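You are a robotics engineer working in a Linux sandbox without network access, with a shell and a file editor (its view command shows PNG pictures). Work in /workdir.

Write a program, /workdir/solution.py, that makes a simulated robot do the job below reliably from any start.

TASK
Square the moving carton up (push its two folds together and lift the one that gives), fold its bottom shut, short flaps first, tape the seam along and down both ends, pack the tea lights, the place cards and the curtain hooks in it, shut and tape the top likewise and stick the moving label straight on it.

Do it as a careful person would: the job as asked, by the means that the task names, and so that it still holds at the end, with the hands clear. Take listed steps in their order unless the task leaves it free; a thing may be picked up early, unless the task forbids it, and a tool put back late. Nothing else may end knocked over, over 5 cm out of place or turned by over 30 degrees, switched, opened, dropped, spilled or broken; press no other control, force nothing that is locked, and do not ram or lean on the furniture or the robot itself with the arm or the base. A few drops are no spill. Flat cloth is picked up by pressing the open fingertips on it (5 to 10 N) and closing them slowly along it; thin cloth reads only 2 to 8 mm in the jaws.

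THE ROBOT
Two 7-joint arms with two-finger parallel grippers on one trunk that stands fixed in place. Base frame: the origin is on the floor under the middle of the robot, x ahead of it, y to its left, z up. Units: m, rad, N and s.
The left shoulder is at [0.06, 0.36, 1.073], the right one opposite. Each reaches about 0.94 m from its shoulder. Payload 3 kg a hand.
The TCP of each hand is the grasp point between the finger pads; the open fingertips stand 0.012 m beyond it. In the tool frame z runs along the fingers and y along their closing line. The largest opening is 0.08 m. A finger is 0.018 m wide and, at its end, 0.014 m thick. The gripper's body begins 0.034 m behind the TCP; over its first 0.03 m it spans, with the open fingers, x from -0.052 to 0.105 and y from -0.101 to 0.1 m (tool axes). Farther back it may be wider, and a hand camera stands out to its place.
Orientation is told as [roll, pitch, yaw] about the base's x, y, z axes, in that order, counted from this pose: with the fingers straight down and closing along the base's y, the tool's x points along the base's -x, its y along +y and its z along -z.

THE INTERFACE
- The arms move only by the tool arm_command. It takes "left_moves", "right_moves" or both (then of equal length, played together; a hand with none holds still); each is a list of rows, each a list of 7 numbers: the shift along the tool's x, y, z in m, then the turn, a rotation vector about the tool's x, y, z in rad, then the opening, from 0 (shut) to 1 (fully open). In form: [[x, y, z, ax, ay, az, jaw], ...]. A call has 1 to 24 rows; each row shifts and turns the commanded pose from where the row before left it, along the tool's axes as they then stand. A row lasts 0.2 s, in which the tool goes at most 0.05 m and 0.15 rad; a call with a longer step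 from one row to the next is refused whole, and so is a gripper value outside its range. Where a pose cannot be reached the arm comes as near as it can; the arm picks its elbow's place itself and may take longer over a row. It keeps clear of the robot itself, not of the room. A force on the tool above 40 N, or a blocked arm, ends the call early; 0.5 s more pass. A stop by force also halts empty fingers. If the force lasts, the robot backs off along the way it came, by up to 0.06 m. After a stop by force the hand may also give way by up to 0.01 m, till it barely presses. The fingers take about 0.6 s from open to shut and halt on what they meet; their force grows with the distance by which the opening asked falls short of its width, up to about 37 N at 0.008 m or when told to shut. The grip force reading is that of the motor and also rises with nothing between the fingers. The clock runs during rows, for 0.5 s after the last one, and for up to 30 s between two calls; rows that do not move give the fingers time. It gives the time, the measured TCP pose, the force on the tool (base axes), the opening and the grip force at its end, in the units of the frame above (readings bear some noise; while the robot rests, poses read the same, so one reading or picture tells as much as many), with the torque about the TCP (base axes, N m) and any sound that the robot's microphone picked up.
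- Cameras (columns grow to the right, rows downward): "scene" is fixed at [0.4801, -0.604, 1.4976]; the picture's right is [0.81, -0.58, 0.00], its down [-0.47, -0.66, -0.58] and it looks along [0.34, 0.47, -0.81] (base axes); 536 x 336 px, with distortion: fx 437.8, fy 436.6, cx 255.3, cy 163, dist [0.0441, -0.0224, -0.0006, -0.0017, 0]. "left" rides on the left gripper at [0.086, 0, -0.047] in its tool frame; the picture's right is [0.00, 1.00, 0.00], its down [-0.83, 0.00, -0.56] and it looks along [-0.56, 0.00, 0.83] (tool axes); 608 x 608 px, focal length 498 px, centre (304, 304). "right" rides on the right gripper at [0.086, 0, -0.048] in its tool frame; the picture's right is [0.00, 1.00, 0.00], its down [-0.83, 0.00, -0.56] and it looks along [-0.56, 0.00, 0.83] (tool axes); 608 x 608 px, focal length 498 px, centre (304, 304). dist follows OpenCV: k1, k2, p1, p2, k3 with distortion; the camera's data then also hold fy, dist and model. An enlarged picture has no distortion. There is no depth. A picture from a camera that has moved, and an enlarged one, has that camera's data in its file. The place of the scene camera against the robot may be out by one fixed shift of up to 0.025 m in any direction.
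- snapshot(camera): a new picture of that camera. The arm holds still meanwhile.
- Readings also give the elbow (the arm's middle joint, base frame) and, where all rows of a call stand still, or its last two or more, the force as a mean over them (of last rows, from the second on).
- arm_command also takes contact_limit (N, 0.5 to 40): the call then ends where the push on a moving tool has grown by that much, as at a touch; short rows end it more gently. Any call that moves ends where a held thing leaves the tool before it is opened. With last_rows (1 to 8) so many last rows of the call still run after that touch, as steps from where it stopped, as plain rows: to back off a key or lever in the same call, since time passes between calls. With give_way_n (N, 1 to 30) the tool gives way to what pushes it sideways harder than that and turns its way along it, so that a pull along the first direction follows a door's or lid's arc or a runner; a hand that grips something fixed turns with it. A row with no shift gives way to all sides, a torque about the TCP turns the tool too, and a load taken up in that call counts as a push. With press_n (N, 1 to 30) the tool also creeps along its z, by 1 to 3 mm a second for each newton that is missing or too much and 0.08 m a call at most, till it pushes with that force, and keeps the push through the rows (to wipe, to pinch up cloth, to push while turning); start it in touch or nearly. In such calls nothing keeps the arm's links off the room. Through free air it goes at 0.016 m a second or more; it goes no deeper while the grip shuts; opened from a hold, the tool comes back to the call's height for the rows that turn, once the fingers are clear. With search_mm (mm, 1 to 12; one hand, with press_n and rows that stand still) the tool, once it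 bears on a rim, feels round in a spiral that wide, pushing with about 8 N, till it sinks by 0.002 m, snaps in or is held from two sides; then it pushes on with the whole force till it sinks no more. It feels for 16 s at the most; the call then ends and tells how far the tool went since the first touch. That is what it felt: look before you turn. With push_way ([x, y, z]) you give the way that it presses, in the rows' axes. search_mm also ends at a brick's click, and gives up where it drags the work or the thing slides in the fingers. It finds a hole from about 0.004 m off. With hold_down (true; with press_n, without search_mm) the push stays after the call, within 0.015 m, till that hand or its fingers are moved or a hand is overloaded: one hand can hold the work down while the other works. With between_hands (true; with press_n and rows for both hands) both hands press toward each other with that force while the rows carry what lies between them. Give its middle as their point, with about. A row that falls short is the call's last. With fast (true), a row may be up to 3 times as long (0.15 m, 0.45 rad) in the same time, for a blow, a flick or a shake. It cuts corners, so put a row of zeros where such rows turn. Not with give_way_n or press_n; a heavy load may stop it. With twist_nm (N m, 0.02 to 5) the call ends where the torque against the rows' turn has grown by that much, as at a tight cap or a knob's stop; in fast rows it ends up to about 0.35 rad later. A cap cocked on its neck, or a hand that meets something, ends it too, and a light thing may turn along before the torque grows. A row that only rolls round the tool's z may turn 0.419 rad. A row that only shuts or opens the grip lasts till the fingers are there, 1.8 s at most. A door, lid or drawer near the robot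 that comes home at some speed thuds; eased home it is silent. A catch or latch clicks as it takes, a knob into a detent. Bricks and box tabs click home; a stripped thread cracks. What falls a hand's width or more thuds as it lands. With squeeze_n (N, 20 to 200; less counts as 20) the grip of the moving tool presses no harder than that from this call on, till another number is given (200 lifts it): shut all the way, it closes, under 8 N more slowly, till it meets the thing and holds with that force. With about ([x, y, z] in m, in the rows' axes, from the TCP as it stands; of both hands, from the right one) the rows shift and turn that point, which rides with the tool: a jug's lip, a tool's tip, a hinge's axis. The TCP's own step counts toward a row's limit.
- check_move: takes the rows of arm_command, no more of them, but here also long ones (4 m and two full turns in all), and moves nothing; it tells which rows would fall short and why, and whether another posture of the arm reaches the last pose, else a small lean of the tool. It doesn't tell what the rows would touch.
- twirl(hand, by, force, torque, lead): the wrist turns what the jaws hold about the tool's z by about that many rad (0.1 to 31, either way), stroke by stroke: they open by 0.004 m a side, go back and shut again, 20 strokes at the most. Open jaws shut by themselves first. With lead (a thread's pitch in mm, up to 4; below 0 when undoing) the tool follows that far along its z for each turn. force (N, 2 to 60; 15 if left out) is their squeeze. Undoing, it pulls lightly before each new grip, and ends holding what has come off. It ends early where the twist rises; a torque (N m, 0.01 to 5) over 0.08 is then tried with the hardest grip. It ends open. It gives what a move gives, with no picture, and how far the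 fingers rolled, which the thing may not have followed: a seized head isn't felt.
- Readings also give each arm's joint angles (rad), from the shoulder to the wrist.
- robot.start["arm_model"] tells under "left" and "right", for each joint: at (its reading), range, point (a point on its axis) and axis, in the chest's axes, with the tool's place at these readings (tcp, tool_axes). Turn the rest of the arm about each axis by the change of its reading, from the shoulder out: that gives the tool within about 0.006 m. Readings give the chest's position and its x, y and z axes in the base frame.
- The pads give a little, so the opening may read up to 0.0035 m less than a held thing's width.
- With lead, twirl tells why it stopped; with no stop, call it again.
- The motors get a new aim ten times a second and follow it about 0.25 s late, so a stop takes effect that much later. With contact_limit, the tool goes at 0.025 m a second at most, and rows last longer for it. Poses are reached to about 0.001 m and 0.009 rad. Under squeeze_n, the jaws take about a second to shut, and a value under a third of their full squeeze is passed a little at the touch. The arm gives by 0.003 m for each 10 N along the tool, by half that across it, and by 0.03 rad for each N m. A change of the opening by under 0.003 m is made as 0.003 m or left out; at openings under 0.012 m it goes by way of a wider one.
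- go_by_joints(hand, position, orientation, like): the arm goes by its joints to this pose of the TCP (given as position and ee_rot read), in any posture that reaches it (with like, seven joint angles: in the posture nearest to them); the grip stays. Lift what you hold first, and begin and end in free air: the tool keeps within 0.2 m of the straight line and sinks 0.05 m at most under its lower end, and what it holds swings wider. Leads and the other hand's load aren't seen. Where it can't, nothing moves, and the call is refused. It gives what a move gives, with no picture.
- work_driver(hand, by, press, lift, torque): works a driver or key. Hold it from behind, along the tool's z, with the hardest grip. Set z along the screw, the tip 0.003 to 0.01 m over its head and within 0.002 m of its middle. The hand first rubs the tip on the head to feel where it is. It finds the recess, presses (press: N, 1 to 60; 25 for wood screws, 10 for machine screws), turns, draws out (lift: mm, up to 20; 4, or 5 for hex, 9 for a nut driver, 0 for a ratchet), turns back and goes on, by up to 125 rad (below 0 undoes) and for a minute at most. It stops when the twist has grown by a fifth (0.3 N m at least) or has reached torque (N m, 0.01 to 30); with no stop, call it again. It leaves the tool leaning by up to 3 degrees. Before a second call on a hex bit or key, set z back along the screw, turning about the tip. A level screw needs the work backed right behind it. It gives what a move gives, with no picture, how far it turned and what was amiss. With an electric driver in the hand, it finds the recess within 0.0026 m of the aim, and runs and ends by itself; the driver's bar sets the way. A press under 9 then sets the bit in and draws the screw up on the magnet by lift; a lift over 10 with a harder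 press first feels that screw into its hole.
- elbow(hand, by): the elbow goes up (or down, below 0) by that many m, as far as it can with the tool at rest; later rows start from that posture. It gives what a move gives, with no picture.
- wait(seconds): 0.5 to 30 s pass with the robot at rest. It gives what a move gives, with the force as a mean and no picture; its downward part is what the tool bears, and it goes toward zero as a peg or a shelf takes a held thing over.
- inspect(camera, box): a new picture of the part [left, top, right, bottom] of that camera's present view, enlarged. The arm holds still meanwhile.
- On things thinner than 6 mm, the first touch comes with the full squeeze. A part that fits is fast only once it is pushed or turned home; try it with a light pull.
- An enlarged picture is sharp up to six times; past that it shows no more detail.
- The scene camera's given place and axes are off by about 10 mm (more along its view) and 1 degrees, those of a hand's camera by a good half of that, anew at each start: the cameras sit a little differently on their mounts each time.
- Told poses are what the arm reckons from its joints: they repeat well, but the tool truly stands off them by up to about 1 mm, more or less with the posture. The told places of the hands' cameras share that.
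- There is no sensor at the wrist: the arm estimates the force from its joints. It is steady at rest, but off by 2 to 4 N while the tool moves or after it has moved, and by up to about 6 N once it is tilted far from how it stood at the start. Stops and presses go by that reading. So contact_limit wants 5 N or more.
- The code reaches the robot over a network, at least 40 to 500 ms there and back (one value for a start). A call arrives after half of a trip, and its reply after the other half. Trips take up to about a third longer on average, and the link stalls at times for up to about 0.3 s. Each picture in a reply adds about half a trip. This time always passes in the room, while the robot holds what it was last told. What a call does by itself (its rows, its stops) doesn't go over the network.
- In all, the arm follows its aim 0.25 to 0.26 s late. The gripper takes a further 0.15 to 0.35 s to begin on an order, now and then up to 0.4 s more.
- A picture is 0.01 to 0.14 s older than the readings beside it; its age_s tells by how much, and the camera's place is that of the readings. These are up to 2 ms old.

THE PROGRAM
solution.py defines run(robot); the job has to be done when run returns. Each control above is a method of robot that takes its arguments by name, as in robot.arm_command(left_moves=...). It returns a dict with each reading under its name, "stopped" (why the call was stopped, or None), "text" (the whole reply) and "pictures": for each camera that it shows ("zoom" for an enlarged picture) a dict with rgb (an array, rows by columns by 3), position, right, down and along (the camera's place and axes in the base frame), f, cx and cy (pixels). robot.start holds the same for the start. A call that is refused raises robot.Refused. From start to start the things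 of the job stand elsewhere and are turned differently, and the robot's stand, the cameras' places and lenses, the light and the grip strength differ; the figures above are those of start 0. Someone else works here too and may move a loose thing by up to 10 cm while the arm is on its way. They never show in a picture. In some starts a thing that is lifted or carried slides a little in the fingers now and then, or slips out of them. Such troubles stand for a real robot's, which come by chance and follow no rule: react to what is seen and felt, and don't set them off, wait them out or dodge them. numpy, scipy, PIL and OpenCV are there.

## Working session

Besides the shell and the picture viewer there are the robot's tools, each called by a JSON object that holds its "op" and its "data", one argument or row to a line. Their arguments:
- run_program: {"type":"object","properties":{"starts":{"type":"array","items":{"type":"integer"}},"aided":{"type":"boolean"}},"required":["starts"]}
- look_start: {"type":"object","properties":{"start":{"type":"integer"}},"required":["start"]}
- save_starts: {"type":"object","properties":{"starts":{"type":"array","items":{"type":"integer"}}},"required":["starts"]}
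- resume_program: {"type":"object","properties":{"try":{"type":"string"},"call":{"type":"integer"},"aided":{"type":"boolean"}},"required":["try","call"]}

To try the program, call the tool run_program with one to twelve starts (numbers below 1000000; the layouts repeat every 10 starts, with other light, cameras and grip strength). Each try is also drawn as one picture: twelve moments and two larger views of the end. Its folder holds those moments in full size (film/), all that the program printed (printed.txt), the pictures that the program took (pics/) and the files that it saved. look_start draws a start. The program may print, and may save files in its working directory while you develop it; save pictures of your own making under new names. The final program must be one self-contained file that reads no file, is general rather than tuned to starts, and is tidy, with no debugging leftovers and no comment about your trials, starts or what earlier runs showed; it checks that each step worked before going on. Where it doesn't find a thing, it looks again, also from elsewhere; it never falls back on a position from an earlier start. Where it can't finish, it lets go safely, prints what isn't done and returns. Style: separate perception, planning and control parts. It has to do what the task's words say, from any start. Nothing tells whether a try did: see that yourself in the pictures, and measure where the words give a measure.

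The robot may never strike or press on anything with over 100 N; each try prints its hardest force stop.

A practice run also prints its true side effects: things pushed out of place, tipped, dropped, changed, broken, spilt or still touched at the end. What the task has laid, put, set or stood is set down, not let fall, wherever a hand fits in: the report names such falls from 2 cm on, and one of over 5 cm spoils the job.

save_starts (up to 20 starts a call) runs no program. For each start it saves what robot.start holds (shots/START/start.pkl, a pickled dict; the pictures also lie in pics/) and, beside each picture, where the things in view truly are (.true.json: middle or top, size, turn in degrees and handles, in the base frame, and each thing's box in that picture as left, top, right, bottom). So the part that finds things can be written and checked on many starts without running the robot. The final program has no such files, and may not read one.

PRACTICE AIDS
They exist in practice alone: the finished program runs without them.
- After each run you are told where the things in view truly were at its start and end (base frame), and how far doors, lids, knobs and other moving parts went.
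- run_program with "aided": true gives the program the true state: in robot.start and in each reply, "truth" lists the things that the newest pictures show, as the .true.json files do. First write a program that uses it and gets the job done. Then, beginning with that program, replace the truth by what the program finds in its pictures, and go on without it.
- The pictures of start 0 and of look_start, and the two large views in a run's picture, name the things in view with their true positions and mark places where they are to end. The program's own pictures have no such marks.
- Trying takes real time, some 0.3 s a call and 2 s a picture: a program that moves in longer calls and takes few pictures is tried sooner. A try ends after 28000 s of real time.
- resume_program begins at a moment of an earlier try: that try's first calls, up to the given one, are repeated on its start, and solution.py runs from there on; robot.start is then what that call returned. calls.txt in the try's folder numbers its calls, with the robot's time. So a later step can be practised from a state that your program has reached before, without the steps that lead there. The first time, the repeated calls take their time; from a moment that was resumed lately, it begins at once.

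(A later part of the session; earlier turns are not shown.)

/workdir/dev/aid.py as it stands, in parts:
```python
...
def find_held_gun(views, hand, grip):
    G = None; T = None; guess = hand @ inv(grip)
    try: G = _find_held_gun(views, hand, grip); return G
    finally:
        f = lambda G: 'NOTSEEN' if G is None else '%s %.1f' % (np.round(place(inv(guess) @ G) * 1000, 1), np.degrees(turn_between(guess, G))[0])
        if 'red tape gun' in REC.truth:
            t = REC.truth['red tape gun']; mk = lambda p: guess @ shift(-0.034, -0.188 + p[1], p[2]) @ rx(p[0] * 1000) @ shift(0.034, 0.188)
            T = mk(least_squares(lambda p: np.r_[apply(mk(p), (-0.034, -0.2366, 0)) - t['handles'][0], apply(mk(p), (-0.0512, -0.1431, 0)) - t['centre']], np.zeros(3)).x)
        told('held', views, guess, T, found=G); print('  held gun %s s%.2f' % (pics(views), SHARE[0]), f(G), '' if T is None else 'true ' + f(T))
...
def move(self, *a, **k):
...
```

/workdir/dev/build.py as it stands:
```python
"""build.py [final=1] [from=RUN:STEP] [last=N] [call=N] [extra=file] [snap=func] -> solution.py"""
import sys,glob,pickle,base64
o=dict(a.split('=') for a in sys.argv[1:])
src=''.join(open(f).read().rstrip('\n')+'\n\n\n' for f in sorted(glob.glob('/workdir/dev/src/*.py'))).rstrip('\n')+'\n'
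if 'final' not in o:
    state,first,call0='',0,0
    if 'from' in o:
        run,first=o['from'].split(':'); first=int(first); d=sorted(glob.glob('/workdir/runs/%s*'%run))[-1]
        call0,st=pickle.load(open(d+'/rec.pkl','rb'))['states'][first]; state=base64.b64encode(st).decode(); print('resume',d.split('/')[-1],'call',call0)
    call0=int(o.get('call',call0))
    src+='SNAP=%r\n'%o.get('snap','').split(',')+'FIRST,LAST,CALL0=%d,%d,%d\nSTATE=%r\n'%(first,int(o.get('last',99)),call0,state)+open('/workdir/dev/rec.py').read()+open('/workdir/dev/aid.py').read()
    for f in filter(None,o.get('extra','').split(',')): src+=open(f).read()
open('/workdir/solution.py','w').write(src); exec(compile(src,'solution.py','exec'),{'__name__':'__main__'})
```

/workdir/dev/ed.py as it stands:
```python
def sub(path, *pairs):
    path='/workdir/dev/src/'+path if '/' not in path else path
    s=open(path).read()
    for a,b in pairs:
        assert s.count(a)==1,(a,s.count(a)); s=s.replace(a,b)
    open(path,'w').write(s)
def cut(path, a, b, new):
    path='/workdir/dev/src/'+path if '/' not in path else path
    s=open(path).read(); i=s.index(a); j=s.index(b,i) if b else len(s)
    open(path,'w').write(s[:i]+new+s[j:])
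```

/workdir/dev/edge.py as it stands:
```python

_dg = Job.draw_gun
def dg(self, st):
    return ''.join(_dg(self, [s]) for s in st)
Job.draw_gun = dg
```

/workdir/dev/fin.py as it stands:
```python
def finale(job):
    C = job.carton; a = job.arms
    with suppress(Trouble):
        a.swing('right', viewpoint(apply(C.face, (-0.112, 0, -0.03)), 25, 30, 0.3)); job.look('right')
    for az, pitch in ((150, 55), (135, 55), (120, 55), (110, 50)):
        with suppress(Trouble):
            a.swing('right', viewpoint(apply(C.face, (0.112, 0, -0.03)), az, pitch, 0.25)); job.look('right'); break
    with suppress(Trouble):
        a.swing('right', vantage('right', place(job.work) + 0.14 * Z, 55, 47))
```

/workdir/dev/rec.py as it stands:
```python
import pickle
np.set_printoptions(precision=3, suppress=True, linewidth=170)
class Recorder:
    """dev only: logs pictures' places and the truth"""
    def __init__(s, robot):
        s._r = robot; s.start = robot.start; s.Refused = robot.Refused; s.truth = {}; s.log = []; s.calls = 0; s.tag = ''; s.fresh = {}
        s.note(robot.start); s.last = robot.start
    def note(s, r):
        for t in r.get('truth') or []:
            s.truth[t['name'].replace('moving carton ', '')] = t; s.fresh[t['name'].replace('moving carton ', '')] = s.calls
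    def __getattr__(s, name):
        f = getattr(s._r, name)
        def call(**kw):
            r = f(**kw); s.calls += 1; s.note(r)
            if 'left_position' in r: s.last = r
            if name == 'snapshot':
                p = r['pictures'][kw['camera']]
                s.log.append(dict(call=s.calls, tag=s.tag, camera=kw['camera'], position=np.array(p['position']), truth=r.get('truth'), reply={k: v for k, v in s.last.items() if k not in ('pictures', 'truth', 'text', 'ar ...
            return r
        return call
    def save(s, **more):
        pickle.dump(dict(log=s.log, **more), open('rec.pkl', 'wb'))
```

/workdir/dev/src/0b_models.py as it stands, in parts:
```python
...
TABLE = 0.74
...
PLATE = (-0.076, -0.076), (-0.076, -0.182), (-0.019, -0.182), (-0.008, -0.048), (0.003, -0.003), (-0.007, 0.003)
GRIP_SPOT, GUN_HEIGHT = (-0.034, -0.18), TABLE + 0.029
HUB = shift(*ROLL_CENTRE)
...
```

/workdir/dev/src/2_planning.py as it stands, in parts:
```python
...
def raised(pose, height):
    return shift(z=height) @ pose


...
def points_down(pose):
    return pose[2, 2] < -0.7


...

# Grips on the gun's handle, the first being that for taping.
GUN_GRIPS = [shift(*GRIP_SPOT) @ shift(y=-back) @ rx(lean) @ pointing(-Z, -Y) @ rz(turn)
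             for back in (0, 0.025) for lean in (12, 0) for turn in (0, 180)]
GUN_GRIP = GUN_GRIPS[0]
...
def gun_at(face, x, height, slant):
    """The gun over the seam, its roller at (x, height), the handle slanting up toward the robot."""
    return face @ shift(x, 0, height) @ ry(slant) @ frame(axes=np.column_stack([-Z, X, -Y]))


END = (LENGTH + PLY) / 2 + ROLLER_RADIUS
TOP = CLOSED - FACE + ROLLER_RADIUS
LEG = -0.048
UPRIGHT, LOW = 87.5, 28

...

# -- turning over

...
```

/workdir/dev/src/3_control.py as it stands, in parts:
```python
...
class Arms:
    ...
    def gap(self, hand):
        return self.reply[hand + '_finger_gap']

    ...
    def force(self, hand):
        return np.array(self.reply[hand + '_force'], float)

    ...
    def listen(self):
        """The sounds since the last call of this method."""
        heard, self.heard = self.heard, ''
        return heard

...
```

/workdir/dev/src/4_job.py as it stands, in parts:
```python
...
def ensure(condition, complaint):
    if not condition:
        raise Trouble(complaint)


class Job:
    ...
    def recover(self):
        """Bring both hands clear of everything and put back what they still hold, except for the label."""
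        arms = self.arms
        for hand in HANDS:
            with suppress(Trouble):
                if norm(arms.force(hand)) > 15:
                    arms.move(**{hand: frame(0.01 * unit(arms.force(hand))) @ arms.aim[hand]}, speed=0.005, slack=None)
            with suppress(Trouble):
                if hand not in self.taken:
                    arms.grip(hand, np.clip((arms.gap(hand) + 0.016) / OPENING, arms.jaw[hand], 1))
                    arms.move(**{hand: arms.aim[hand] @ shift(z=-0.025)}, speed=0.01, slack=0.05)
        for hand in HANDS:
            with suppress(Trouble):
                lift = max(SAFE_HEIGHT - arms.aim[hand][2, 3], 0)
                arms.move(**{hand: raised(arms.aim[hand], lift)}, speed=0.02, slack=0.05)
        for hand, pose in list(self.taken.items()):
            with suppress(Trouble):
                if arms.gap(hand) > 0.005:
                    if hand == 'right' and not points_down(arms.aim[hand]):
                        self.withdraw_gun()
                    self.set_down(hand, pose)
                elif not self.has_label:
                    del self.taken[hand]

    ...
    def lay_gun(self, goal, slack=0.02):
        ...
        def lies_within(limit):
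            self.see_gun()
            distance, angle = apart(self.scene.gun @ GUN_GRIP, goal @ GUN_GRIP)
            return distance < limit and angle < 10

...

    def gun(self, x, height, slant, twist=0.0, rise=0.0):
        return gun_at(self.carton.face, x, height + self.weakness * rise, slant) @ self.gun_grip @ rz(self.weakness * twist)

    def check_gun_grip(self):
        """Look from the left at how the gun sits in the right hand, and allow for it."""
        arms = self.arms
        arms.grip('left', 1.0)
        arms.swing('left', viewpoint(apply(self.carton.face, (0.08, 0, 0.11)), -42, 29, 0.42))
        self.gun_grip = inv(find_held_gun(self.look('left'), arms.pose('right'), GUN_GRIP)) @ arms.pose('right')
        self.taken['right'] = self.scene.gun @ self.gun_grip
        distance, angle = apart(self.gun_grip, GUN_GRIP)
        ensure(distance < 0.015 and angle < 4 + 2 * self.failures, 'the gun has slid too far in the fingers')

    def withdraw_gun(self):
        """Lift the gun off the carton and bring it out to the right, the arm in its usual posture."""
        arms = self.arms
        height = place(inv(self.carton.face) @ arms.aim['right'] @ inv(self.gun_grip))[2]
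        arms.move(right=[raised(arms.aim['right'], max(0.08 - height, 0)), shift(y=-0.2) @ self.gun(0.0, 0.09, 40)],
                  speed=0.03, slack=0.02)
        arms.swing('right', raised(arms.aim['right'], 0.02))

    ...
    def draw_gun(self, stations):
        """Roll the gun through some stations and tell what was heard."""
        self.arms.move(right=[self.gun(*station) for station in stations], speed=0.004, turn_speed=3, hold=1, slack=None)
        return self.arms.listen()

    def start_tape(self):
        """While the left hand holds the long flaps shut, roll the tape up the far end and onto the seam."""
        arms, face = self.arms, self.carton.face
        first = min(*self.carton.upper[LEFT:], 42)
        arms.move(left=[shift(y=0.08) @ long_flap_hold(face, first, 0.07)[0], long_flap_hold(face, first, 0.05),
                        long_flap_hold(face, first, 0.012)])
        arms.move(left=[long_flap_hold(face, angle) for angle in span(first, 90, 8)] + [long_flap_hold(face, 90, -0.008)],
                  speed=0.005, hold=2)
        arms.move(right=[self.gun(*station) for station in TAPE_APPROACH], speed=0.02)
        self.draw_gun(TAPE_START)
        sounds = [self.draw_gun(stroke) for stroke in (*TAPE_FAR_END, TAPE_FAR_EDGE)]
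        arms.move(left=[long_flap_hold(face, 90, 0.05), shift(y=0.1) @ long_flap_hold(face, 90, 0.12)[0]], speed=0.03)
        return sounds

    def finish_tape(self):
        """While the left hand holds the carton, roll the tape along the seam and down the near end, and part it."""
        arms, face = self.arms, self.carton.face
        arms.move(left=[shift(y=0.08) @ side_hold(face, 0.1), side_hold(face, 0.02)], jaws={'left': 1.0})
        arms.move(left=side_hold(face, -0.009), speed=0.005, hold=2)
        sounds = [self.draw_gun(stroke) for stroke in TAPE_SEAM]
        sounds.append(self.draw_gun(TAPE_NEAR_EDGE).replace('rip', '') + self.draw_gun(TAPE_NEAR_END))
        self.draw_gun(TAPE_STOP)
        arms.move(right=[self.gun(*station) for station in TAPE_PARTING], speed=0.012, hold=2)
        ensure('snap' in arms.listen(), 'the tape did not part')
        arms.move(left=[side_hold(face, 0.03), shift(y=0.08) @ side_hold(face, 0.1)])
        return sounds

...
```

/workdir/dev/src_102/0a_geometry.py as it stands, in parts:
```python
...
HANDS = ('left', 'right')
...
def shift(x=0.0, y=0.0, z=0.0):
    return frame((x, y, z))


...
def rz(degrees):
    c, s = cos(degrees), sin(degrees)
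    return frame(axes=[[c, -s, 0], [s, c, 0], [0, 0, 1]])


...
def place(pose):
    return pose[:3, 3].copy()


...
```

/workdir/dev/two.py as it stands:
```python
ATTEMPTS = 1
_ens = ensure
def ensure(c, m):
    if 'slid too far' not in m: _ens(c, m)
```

```bash
cd /workdir; cp -r dev/src dev/src_107; python3 - <<'E'
exec(open('dev/ed.py').read())
cut('2_planning.py','UPRIGHT, LOW = 87.5, 28','# -- turning over','''UPRIGHT, LOW = 86, 28

# Stations of the roller: x, height and slant. Where they lie in the carton, the give of arm and grip presses the tape on.
# A weak grip lets the gun pry the jaws open. Two more figures allow for that: a twist of the hand against the gun,
# and how far the handle creeps out of the jaws meanwhile.
TAPE_APPROACH = (END + 0.012, 0.04, UPRIGHT), (END + 0.008, LEG, UPRIGHT)
TAPE_START = (END - 0.014, LEG, UPRIGHT), (END - 0.014, LEG, 85, 22, 0.004)
TAPE_FAR_END = (END - 0.016, LEG / 2, 82, 22, 0.005), (END - 0.018, 0, 78, 22, 0.005)
TAPE_FAR_EDGE = (END - 0.022, TOP - 0.005, 76, 16, 0.003), (END - 0.045, TOP - 0.008, 76, 6, 0.003), (0.03, TOP - 0.008, 76, 0, 0.003)
TAPE_SEAM = [(-0.015, TOP - 0.008, 76, 0, 0.003)], [(-0.06, TOP - 0.008, 76, 0, 0.003)], [(-0.108, TOP - 0.008, 66, 0, 0.003)]
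TAPE_NEAR_EDGE = (-END - 0.008, TOP - 0.007, 52, 0, 0.003), (-END - 0.008, -0.008, 34, 0, 0.003)
TAPE_NEAR_END = (-END + 0.011, -0.008, LOW), (-END + 0.011, -0.008, LOW, -18), (-END + 0.011, -0.03, LOW, -18)
TAPE_STOP = [(-END + 0.011, -0.045, LOW, -18)]
TAPE_PARTING = (-END + 0.011, -0.045, LOW), (-END - 0.012, LEG, 35), (-END - 0.028, LEG + 0.01, 40), (-END - 0.028, 0.08, 40)
PRIED_TOO_FAR = 0.032


def weakness(grip_force):
    return np.interp(grip_force, (20, 32), (1, 0))


''')
sub('2_planning.py',('for lean in (12, 0) for turn','for lean in (0, 12) for turn'))
sub('0b_models.py',('(-0.034, -0.18), TABLE','(-0.034, -0.185), TABLE'))
sub('4_job.py',('''twist=0.0, rise=0.0):
        return gun_at(self.carton.face, x, height + self.weakness * rise, slant) @ self.gun_grip @ rz(self.weakness * twist)''',
'''twist=0.0, creep=0.0):
        """The right hand's pose for a station of the gun."""
        return (gun_at(self.carton.face, x, height, slant) @ shift(y=-self.weakness * creep)
                @ self.gun_grip @ rz(self.weakness * twist))'''),
('angle < 4 + 2 * self.failures','angle < 10'),
('''        self.draw_gun(TAPE_START)
        sounds = [self.draw_gun(stroke) for stroke in (*TAPE_FAR_END, TAPE_FAR_EDGE)]
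''','''        sounds = [self.draw_gun(stroke) for stroke in (TAPE_START, TAPE_FAR_END, TAPE_FAR_EDGE)]
        ensure(arms.gap('right') < PRIED_TOO_FAR, 'the roller is caught behind the edge')
'''),
('''        self.draw_gun(TAPE_STOP)
        arms.move(right=[self.gun(*station) for station in TAPE_PARTING], speed=0.012, hold=2)
        ensure('snap' in arms.listen(), 'the tape did not part')
''','''        parting = self.draw_gun(TAPE_STOP)
        arms.move(right=[self.gun(*station) for station in TAPE_PARTING], speed=0.012, hold=2)
        ensure('snap' in parting + arms.listen(), 'the tape did not part')
'''),
('''        arms = self.arms
        for hand in HANDS:
            with suppress(Trouble):
                if norm(arms.force(hand)) > 15:''','''        arms = self.arms
        with suppress(Trouble):
            if 'right' in self.taken and not points_down(arms.aim['right']):
                self.lift_gun()  # while the left hand may still be holding the carton
        for hand in HANDS:
            with suppress(Trouble):
                if norm(arms.force(hand)) > 15:'''),
('''    def withdraw_gun(self):
        """Lift the gun off the carton and bring it out to the right, the arm in its usual posture."""
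        arms = self.arms
        height = place(inv(self.carton.face) @ arms.aim['right'] @ inv(self.gun_grip))[2]
        arms.move(right=[raised(arms.aim['right'], max(0.08 - height, 0)), shift(y=-0.2) @ self.gun(0.0, 0.09, 40)],
                  speed=0.03, slack=0.02)
''','''    def lift_gun(self):
        """Raise the gun till its roller is well over the carton, even if it hangs askew in the jaws."""
        hand = self.arms.aim['right']
        height = place(inv(self.carton.face) @ hand @ inv(self.gun_grip))[2]
        self.arms.move(right=raised(hand, max(0.09 - height, 0)), speed=0.015, slack=0.02)

    def withdraw_gun(self):
        """Bring the gun out to the right, the arm in its usual posture."""
        arms = self.arms
        arms.move(right=shift(y=-0.2) @ self.gun(0.0, 0.09, 40), speed=0.03, slack=0.02)
'''))
E
sed -i 's/shift(-0.034, -0.188 + p\[1\], p\[2\]) @ rx(p\[0\] \* 1000) @ shift(0.034, 0.188)/shift(-0.034, -0.185 + p[1], p[2]) @ rx(p[0] * 1000) @ shift(0.034, 0.185)/' dev/aid.py
grep -n 'GUN_GRIP\|GRIP_SPOT' dev/src/*.py | cut -c1-170; python3 dev/build.py from=085_start78:8 call=217 last=9 extra=dev/gunlog.py,dev/edge.py,dev/two.py,dev/fin.py
```

```text
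dev/src/0b_models.py:25:GRIP_SPOT, GUN_HEIGHT = (-0.034, -0.185), TABLE + 0.029
dev/src/1b_finders.py:87:    red = np.vstack([grid([GRIP_SPOT[0]], (-0.19, -0.22, -0.25, -0.285), 0.017),
dev/src/2_planning.py:207:        yield from (reach_margin('right', raised(gun @ GUN_GRIP, height)) - 0.025 for height in (0, 0.2))
dev/src/2_planning.py:275:GUN_GRIPS = [shift(*GRIP_SPOT) @ shift(y=-back) @ rx(lean) @ pointing(-Z, -Y) @ rz(turn)
dev/src/2_planning.py:277:GUN_GRIP = GUN_GRIPS[0]
dev/src/2_planning.py:280:TAIL_GRIPS = [shift(GRIP_SPOT[0], HANDLE[1][0] + 0.018) @ pointing(Z, side * Y) for side in (1, -1)]
dev/src/2_planning.py:443:             'right': [gun_at(top, END + 0.012, LEG, UPRIGHT) @ GUN_GRIP, in_carton(top, -0.047, 0.037, 32),
dev/src/2_planning.py:444:                       gun_at(bottom, END + 0.012, 0.04, UPRIGHT) @ GUN_GRIP]}
dev/src/4_job.py:35:        self.gun_grip, self.weakness = GUN_GRIP, 0.0
dev/src/4_job.py:377:            distance, angle = apart(self.scene.gun @ GUN_GRIP, goal @ GUN_GRIP)
dev/src/4_job.py:385:            self.take_gun_somehow([grip for grip in GUN_GRIPS if can_take_gun(goal, grip)])
dev/src/4_job.py:402:        self.gun_grip = inv(find_held_gun(self.look('left'), arms.pose('right'), GUN_GRIP)) @ arms.pose('right')
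dev/src/4_job.py:404:        distance, angle = apart(self.gun_grip, GUN_GRIP)
dev/src/4_job.py:457:        if apart(self.scene.gun, self.gun_aside)[1] > 45 or not can_take_gun(self.scene.gun, GUN_GRIP, self.carton.boxes()):
dev/src/4_job.py:459:        self.take_gun(GUN_GRIP)
resume 085_start78 call 138
```

{"op": "resume_program", "data": {
  "try": "103_start78",
  "call": 217,
  "aided": true
}}

```text
start 78: the program ran to its end; ended at 637 s after 68 calls; force stops 0; side effects: tape gun is still touched; picture: runs/108_start78/film.png
truly, at the start (base frame, m): moving carton middle [0.71, -0.219, 0.742], turned -95.0 degrees; tea lights middle [0.635, 0.021, 0.77], turned -7.0 degrees; moving carton inside top [0.666, -0.215, 0.823], turned -95.0 degrees; place cards middle [0.614, 0.14, 0.764], turned -93.0 degrees; curtain hooks middle [0.699, 0.136, 0.766], turned -84.0 degrees; moving label middle [0.83, 0.088, 0.824], turned -89.0 degrees; moving carton front bottom flap middle [0.619, -0.211, 0.742], turned to 0.0 degrees (shut 90.0, open 0.0); moving carton left bottom flap middle [0.626, -0.181, 0.748], turned to 0.0 degrees (shut 90.0, open 0.0); moving carton back bottom flap middle [0.606, -0.37, 0.751], turned to 0.0 degrees (shut 90.0, open 0.0); moving carton left wall middle [0.713, -0.188, 0.748], turned to 2.0 degrees (shut 90.0, open 0.0); moving carton back wall middle [0.697, -0.378, 0.751], turned to 178.0 degrees (shut 90.0, open 0.0); moving carton left top flap middle [0.8, -0.196, 0.748], turned to 0.0 degrees (shut 90.0, open 0.0); moving carton front top flap middle [0.801, -0.226, 0.742], turned to 0.0 degrees (shut 90.0, open 0.0); moving carton back top flap middle [0.788, -0.386, 0.751], turned to 0.0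 degrees (shut 90.0, open 0.0); black felt board middle [0.749, 0.097, 0.744], turned -89.0 degrees; label feeder middle [0.856, 0.088, 0.786], turned -89.0 degrees
truly, at the end (base frame, m): moving carton middle [0.655, -0.14, 0.871], turned 178.0 degrees; tea lights middle [0.635, 0.021, 0.77], turned -7.0 degrees; moving carton inside top [0.653, -0.222, 0.916], turned 178.0 degrees; place cards middle [0.614, 0.14, 0.764], turned -93.0 degrees; curtain hooks middle [0.699, 0.136, 0.766], turned -84.0 degrees; moving label middle [0.83, 0.088, 0.824], turned -89.0 degrees; red tape gun middle [0.524, -0.37, 1.193], turned 55.0 degrees; moving carton back bottom flap middle [0.645, -0.263, 0.922], turned to 90.0 degrees (shut 90.0, open 0.0); moving carton right bottom flap middle [0.578, -0.222, 0.918], turned to 90.0 degrees (shut 90.0, open 0.0); moving carton front bottom flap middle [0.654, -0.181, 0.922], turned to 90.3 degrees (shut 90.0, open 0.0); moving carton back wall middle [0.644, -0.304, 0.871], turned to 92.4 degrees (shut 90.0, open 0.0); moving carton right wall middle [0.538, -0.219, 0.871], turned to 87.6 degrees (shut 90.0, open 0.0); moving carton left bottom flap middle [0.721, -0.222, 0.918], turned to 90.0 degrees (shut 90.0, open 0.0)
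truly, parts that move: moving carton front bottom flap turns from 90 (shut) to 0 (open) degrees: 0 at the start, 0 to 90.3 on the way, 90.3 at the end; moving carton left bottom flap turns from 90 (shut) to 0 (open) degrees: 0 at the start, 0 to 90 on the way, 90 at the end; moving carton back bottom flap turns from 90 (shut) to 0 (open) degrees: 0 at the start, 0 to 90.3 on the way, 90 at the end; moving carton left wall turns from 90 (shut) to 0 (open) degrees: 2 at the start, 2 to 87.6 on the way, 87.6 at the end; moving carton back wall turns from 90 (shut) to 0 (open) degrees: 178 at the start, 92.2 to 178 on the way, 92.4 at the end; moving carton left top flap turns from 90 (shut) to 0 (open) degrees: 0 at the start, 0 to 0 on the way, 0 at the end; moving carton front top flap turns from 90 (shut) to 0 (open) degrees: 0 at the start, 0 to 1.3 on the way, 1.3 at the end; moving carton back top flap turns from 90 (shut) to 0 (open) degrees: 0 at the start, 0 to 0.9 on the way, 0.9 at the end
OK
```

```bash
cd /workdir; cat > dev/gl.sh <<'E'
grep 'roller\|snap\|Could\|held\|!!' runs/$1*/log.txt | sed 's/roller est//; s/  */ /g' | cut -c1-170 | head -${2:-40}
E
bash dev/gl.sh 108; cat dev/t43.py
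```

```text
 held gun p1 s0.68 [ 0. -8.6 -56.5] -17.8 true [ -0. -8.6 -56.9] -17.8
 (118 1 -48) slant 84.6 gap 0.0226 20N true (125 -49) slant 82.2 y -0 1 q4 1.43 off -1.3 M -0.55 cx 0.654 F[ 8 -3 -5] rip
 (59 7 -30) slant 101.7 gap 0.0304 21N true (123 -49) slant 81.9 y 2 -3 q4 1.45 off -2.1 M -0.88 cx 0.654 F[10 -2 -5] 
 (56 6 -8) slant 99.2 gap 0.0307 21N true (123 -25) slant 78.6 y 1 -4 q4 1.51 off -1.6 M -0.92 cx 0.653 F[ 9 -2 -7] rip
 (53 6 11) slant 95.1 gap 0.0307 22N true (123 0) slant 74.1 y 1 -3 q4 1.59 off -1.8 M -0.96 cx 0.653 F[11 -1 -7] rip
 (60 5 16) slant 89.3 gap 0.0291 21N true (119 9) slant 71.9 y 2 -1 q4 1.64 off -0.5 M -0.24 cx 0.655 F[ 7 -2 -5] 
 (66 1 10) slant 80.5 gap 0.0279 21N true (119 11) slant 64.9 y 1 0 q4 1.75 off -0.6 M -0.26 cx 0.655 F[ 7 -2 -3] rip
 (32 0 11) slant 75.4 gap 0.0270 21N true (77 14) slant 62.2 y 0 0 q4 1.95 off -0.5 M -0.16 cx 0.655 F[ 4 -2 1] rip
 (-13 -0 12) slant 75.4 gap 0.0267 20N true (30 13) slant 63.1 y 0 0 q4 2.10 off -0.6 M -0.28 cx 0.655 F[ 3 -2 2] riprip
 (-58 -0 12) slant 75.4 gap 0.0264 21N true (-17 14) slant 63.6 y -0 1 q4 2.25 off -0.6 M -0.22 cx 0.655 F[5 0 3] rip, rip
 (-107 1 12) slant 65.7 gap 0.0242 21N true (-85 14) slant 59.3 y -0 1 q4 2.54 off -0.3 M -0.11 cx 0.655 F[4 0 0] rip, rip, rip
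 (-135 1 11) slant 52.2 gap 0.0223 21N true (-135 5) slant 53.3 y -0 0 q4 2.80 off 0.2 M 0.28 cx 0.655 F[ 3 -1 -4] rip
 (-135 1 -6) slant 34.1 gap 0.0223 21N true (-133 -12) slant 35.4 y 1 1 q4 3.01 off 0.2 M 0.32 cx 0.655 F[ 3 -2 -5] 
 (-116 1 -9) slant 28.8 gap 0.0239 21N true (-124 -27) slant 34.5 y 1 -1 q4 3.00 off 0.8 M 0.60 cx 0.655 F[ 1 -1 -4] 
 (-91 1 32) slant 13.9 gap 0.0307 21N true (-123 -31) slant 35.1 y 2 -2 q4 3.00 off 1.6 M 1.13 cx 0.655 F[-2 -2 -4] rip
 (-91 0 10) slant 13.9 gap 0.0307 21N true (-123 -52) slant 34.8 y 2 -2 q4 2.99 off 1.5 M 1.05 cx 0.655 F[-1 -2 -4] rip
 (-91 0 -5) slant 14.0 gap 0.0307 21N true (-122 -66) slant 34.5 y 2 -2 q4 2.98 off 1.6 M 0.98 cx 0.656 F[-3 -3 -6] 
 #273 finish_tape:1893 l F[-1 0 19] e[ 2 0 13] r F[ 5 -1 -5] e[ 1 -1 0] r LIM4 q[-0.2 -0.9 0.1 2.9 1.5 1.4 0.2] snap
exec(open('dev/scn.py').read())
ims=[]
for s in sys.argv[2:]:
    R=Run('%s_start%s'%(sys.argv[1],s)); idx=[i for i,e in enumerate(R.log) if e['tag']=='finale']
    for i in idx:
        im=up(R.view(i).rgb)[90:520,90:520].copy(); cv2.putText(im,s,(5,25),0,0.9,(0,255,255),2); ims.append(im)
sheet(ims,int(os.environ.get('C',3)),int(os.environ.get('S',430)))
```

```bash
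cd /workdir; export OMP_NUM_THREADS=1 OPENBLAS_NUM_THREADS=1; python3 dev/t43.py 108 78; python3 - <<'E'
exec(open('dev/ed.py').read())
sub('2_planning.py',('for lean in (0, 12) for turn','for lean in (12, 0) for turn'),
('# Grips on the gun\'s handle, the first being that for taping.','# Grips on the gun\'s handle. The first is that for taping: its lean lets the tail bear on the hand if the gun droops.'))
E
```

```text
(no output)
```

View /workdir/v/a.png

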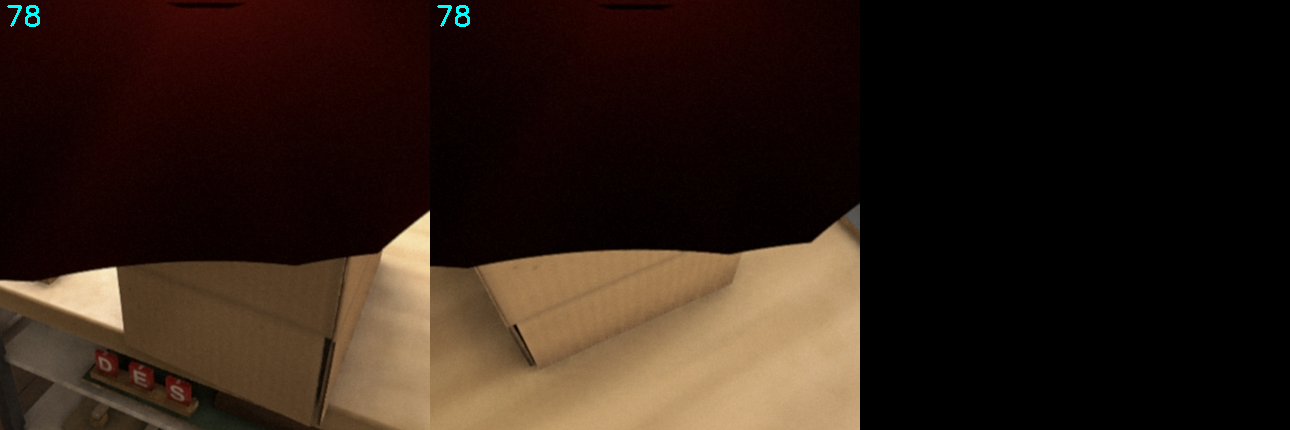

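```bash
cd /workdir; export OMP_NUM_THREADS=1 OPENBLAS_NUM_THREADS=1; python3 dev/build.py extra=dev/gunlog.py,dev/fin.py
```

```text
(no output)
```

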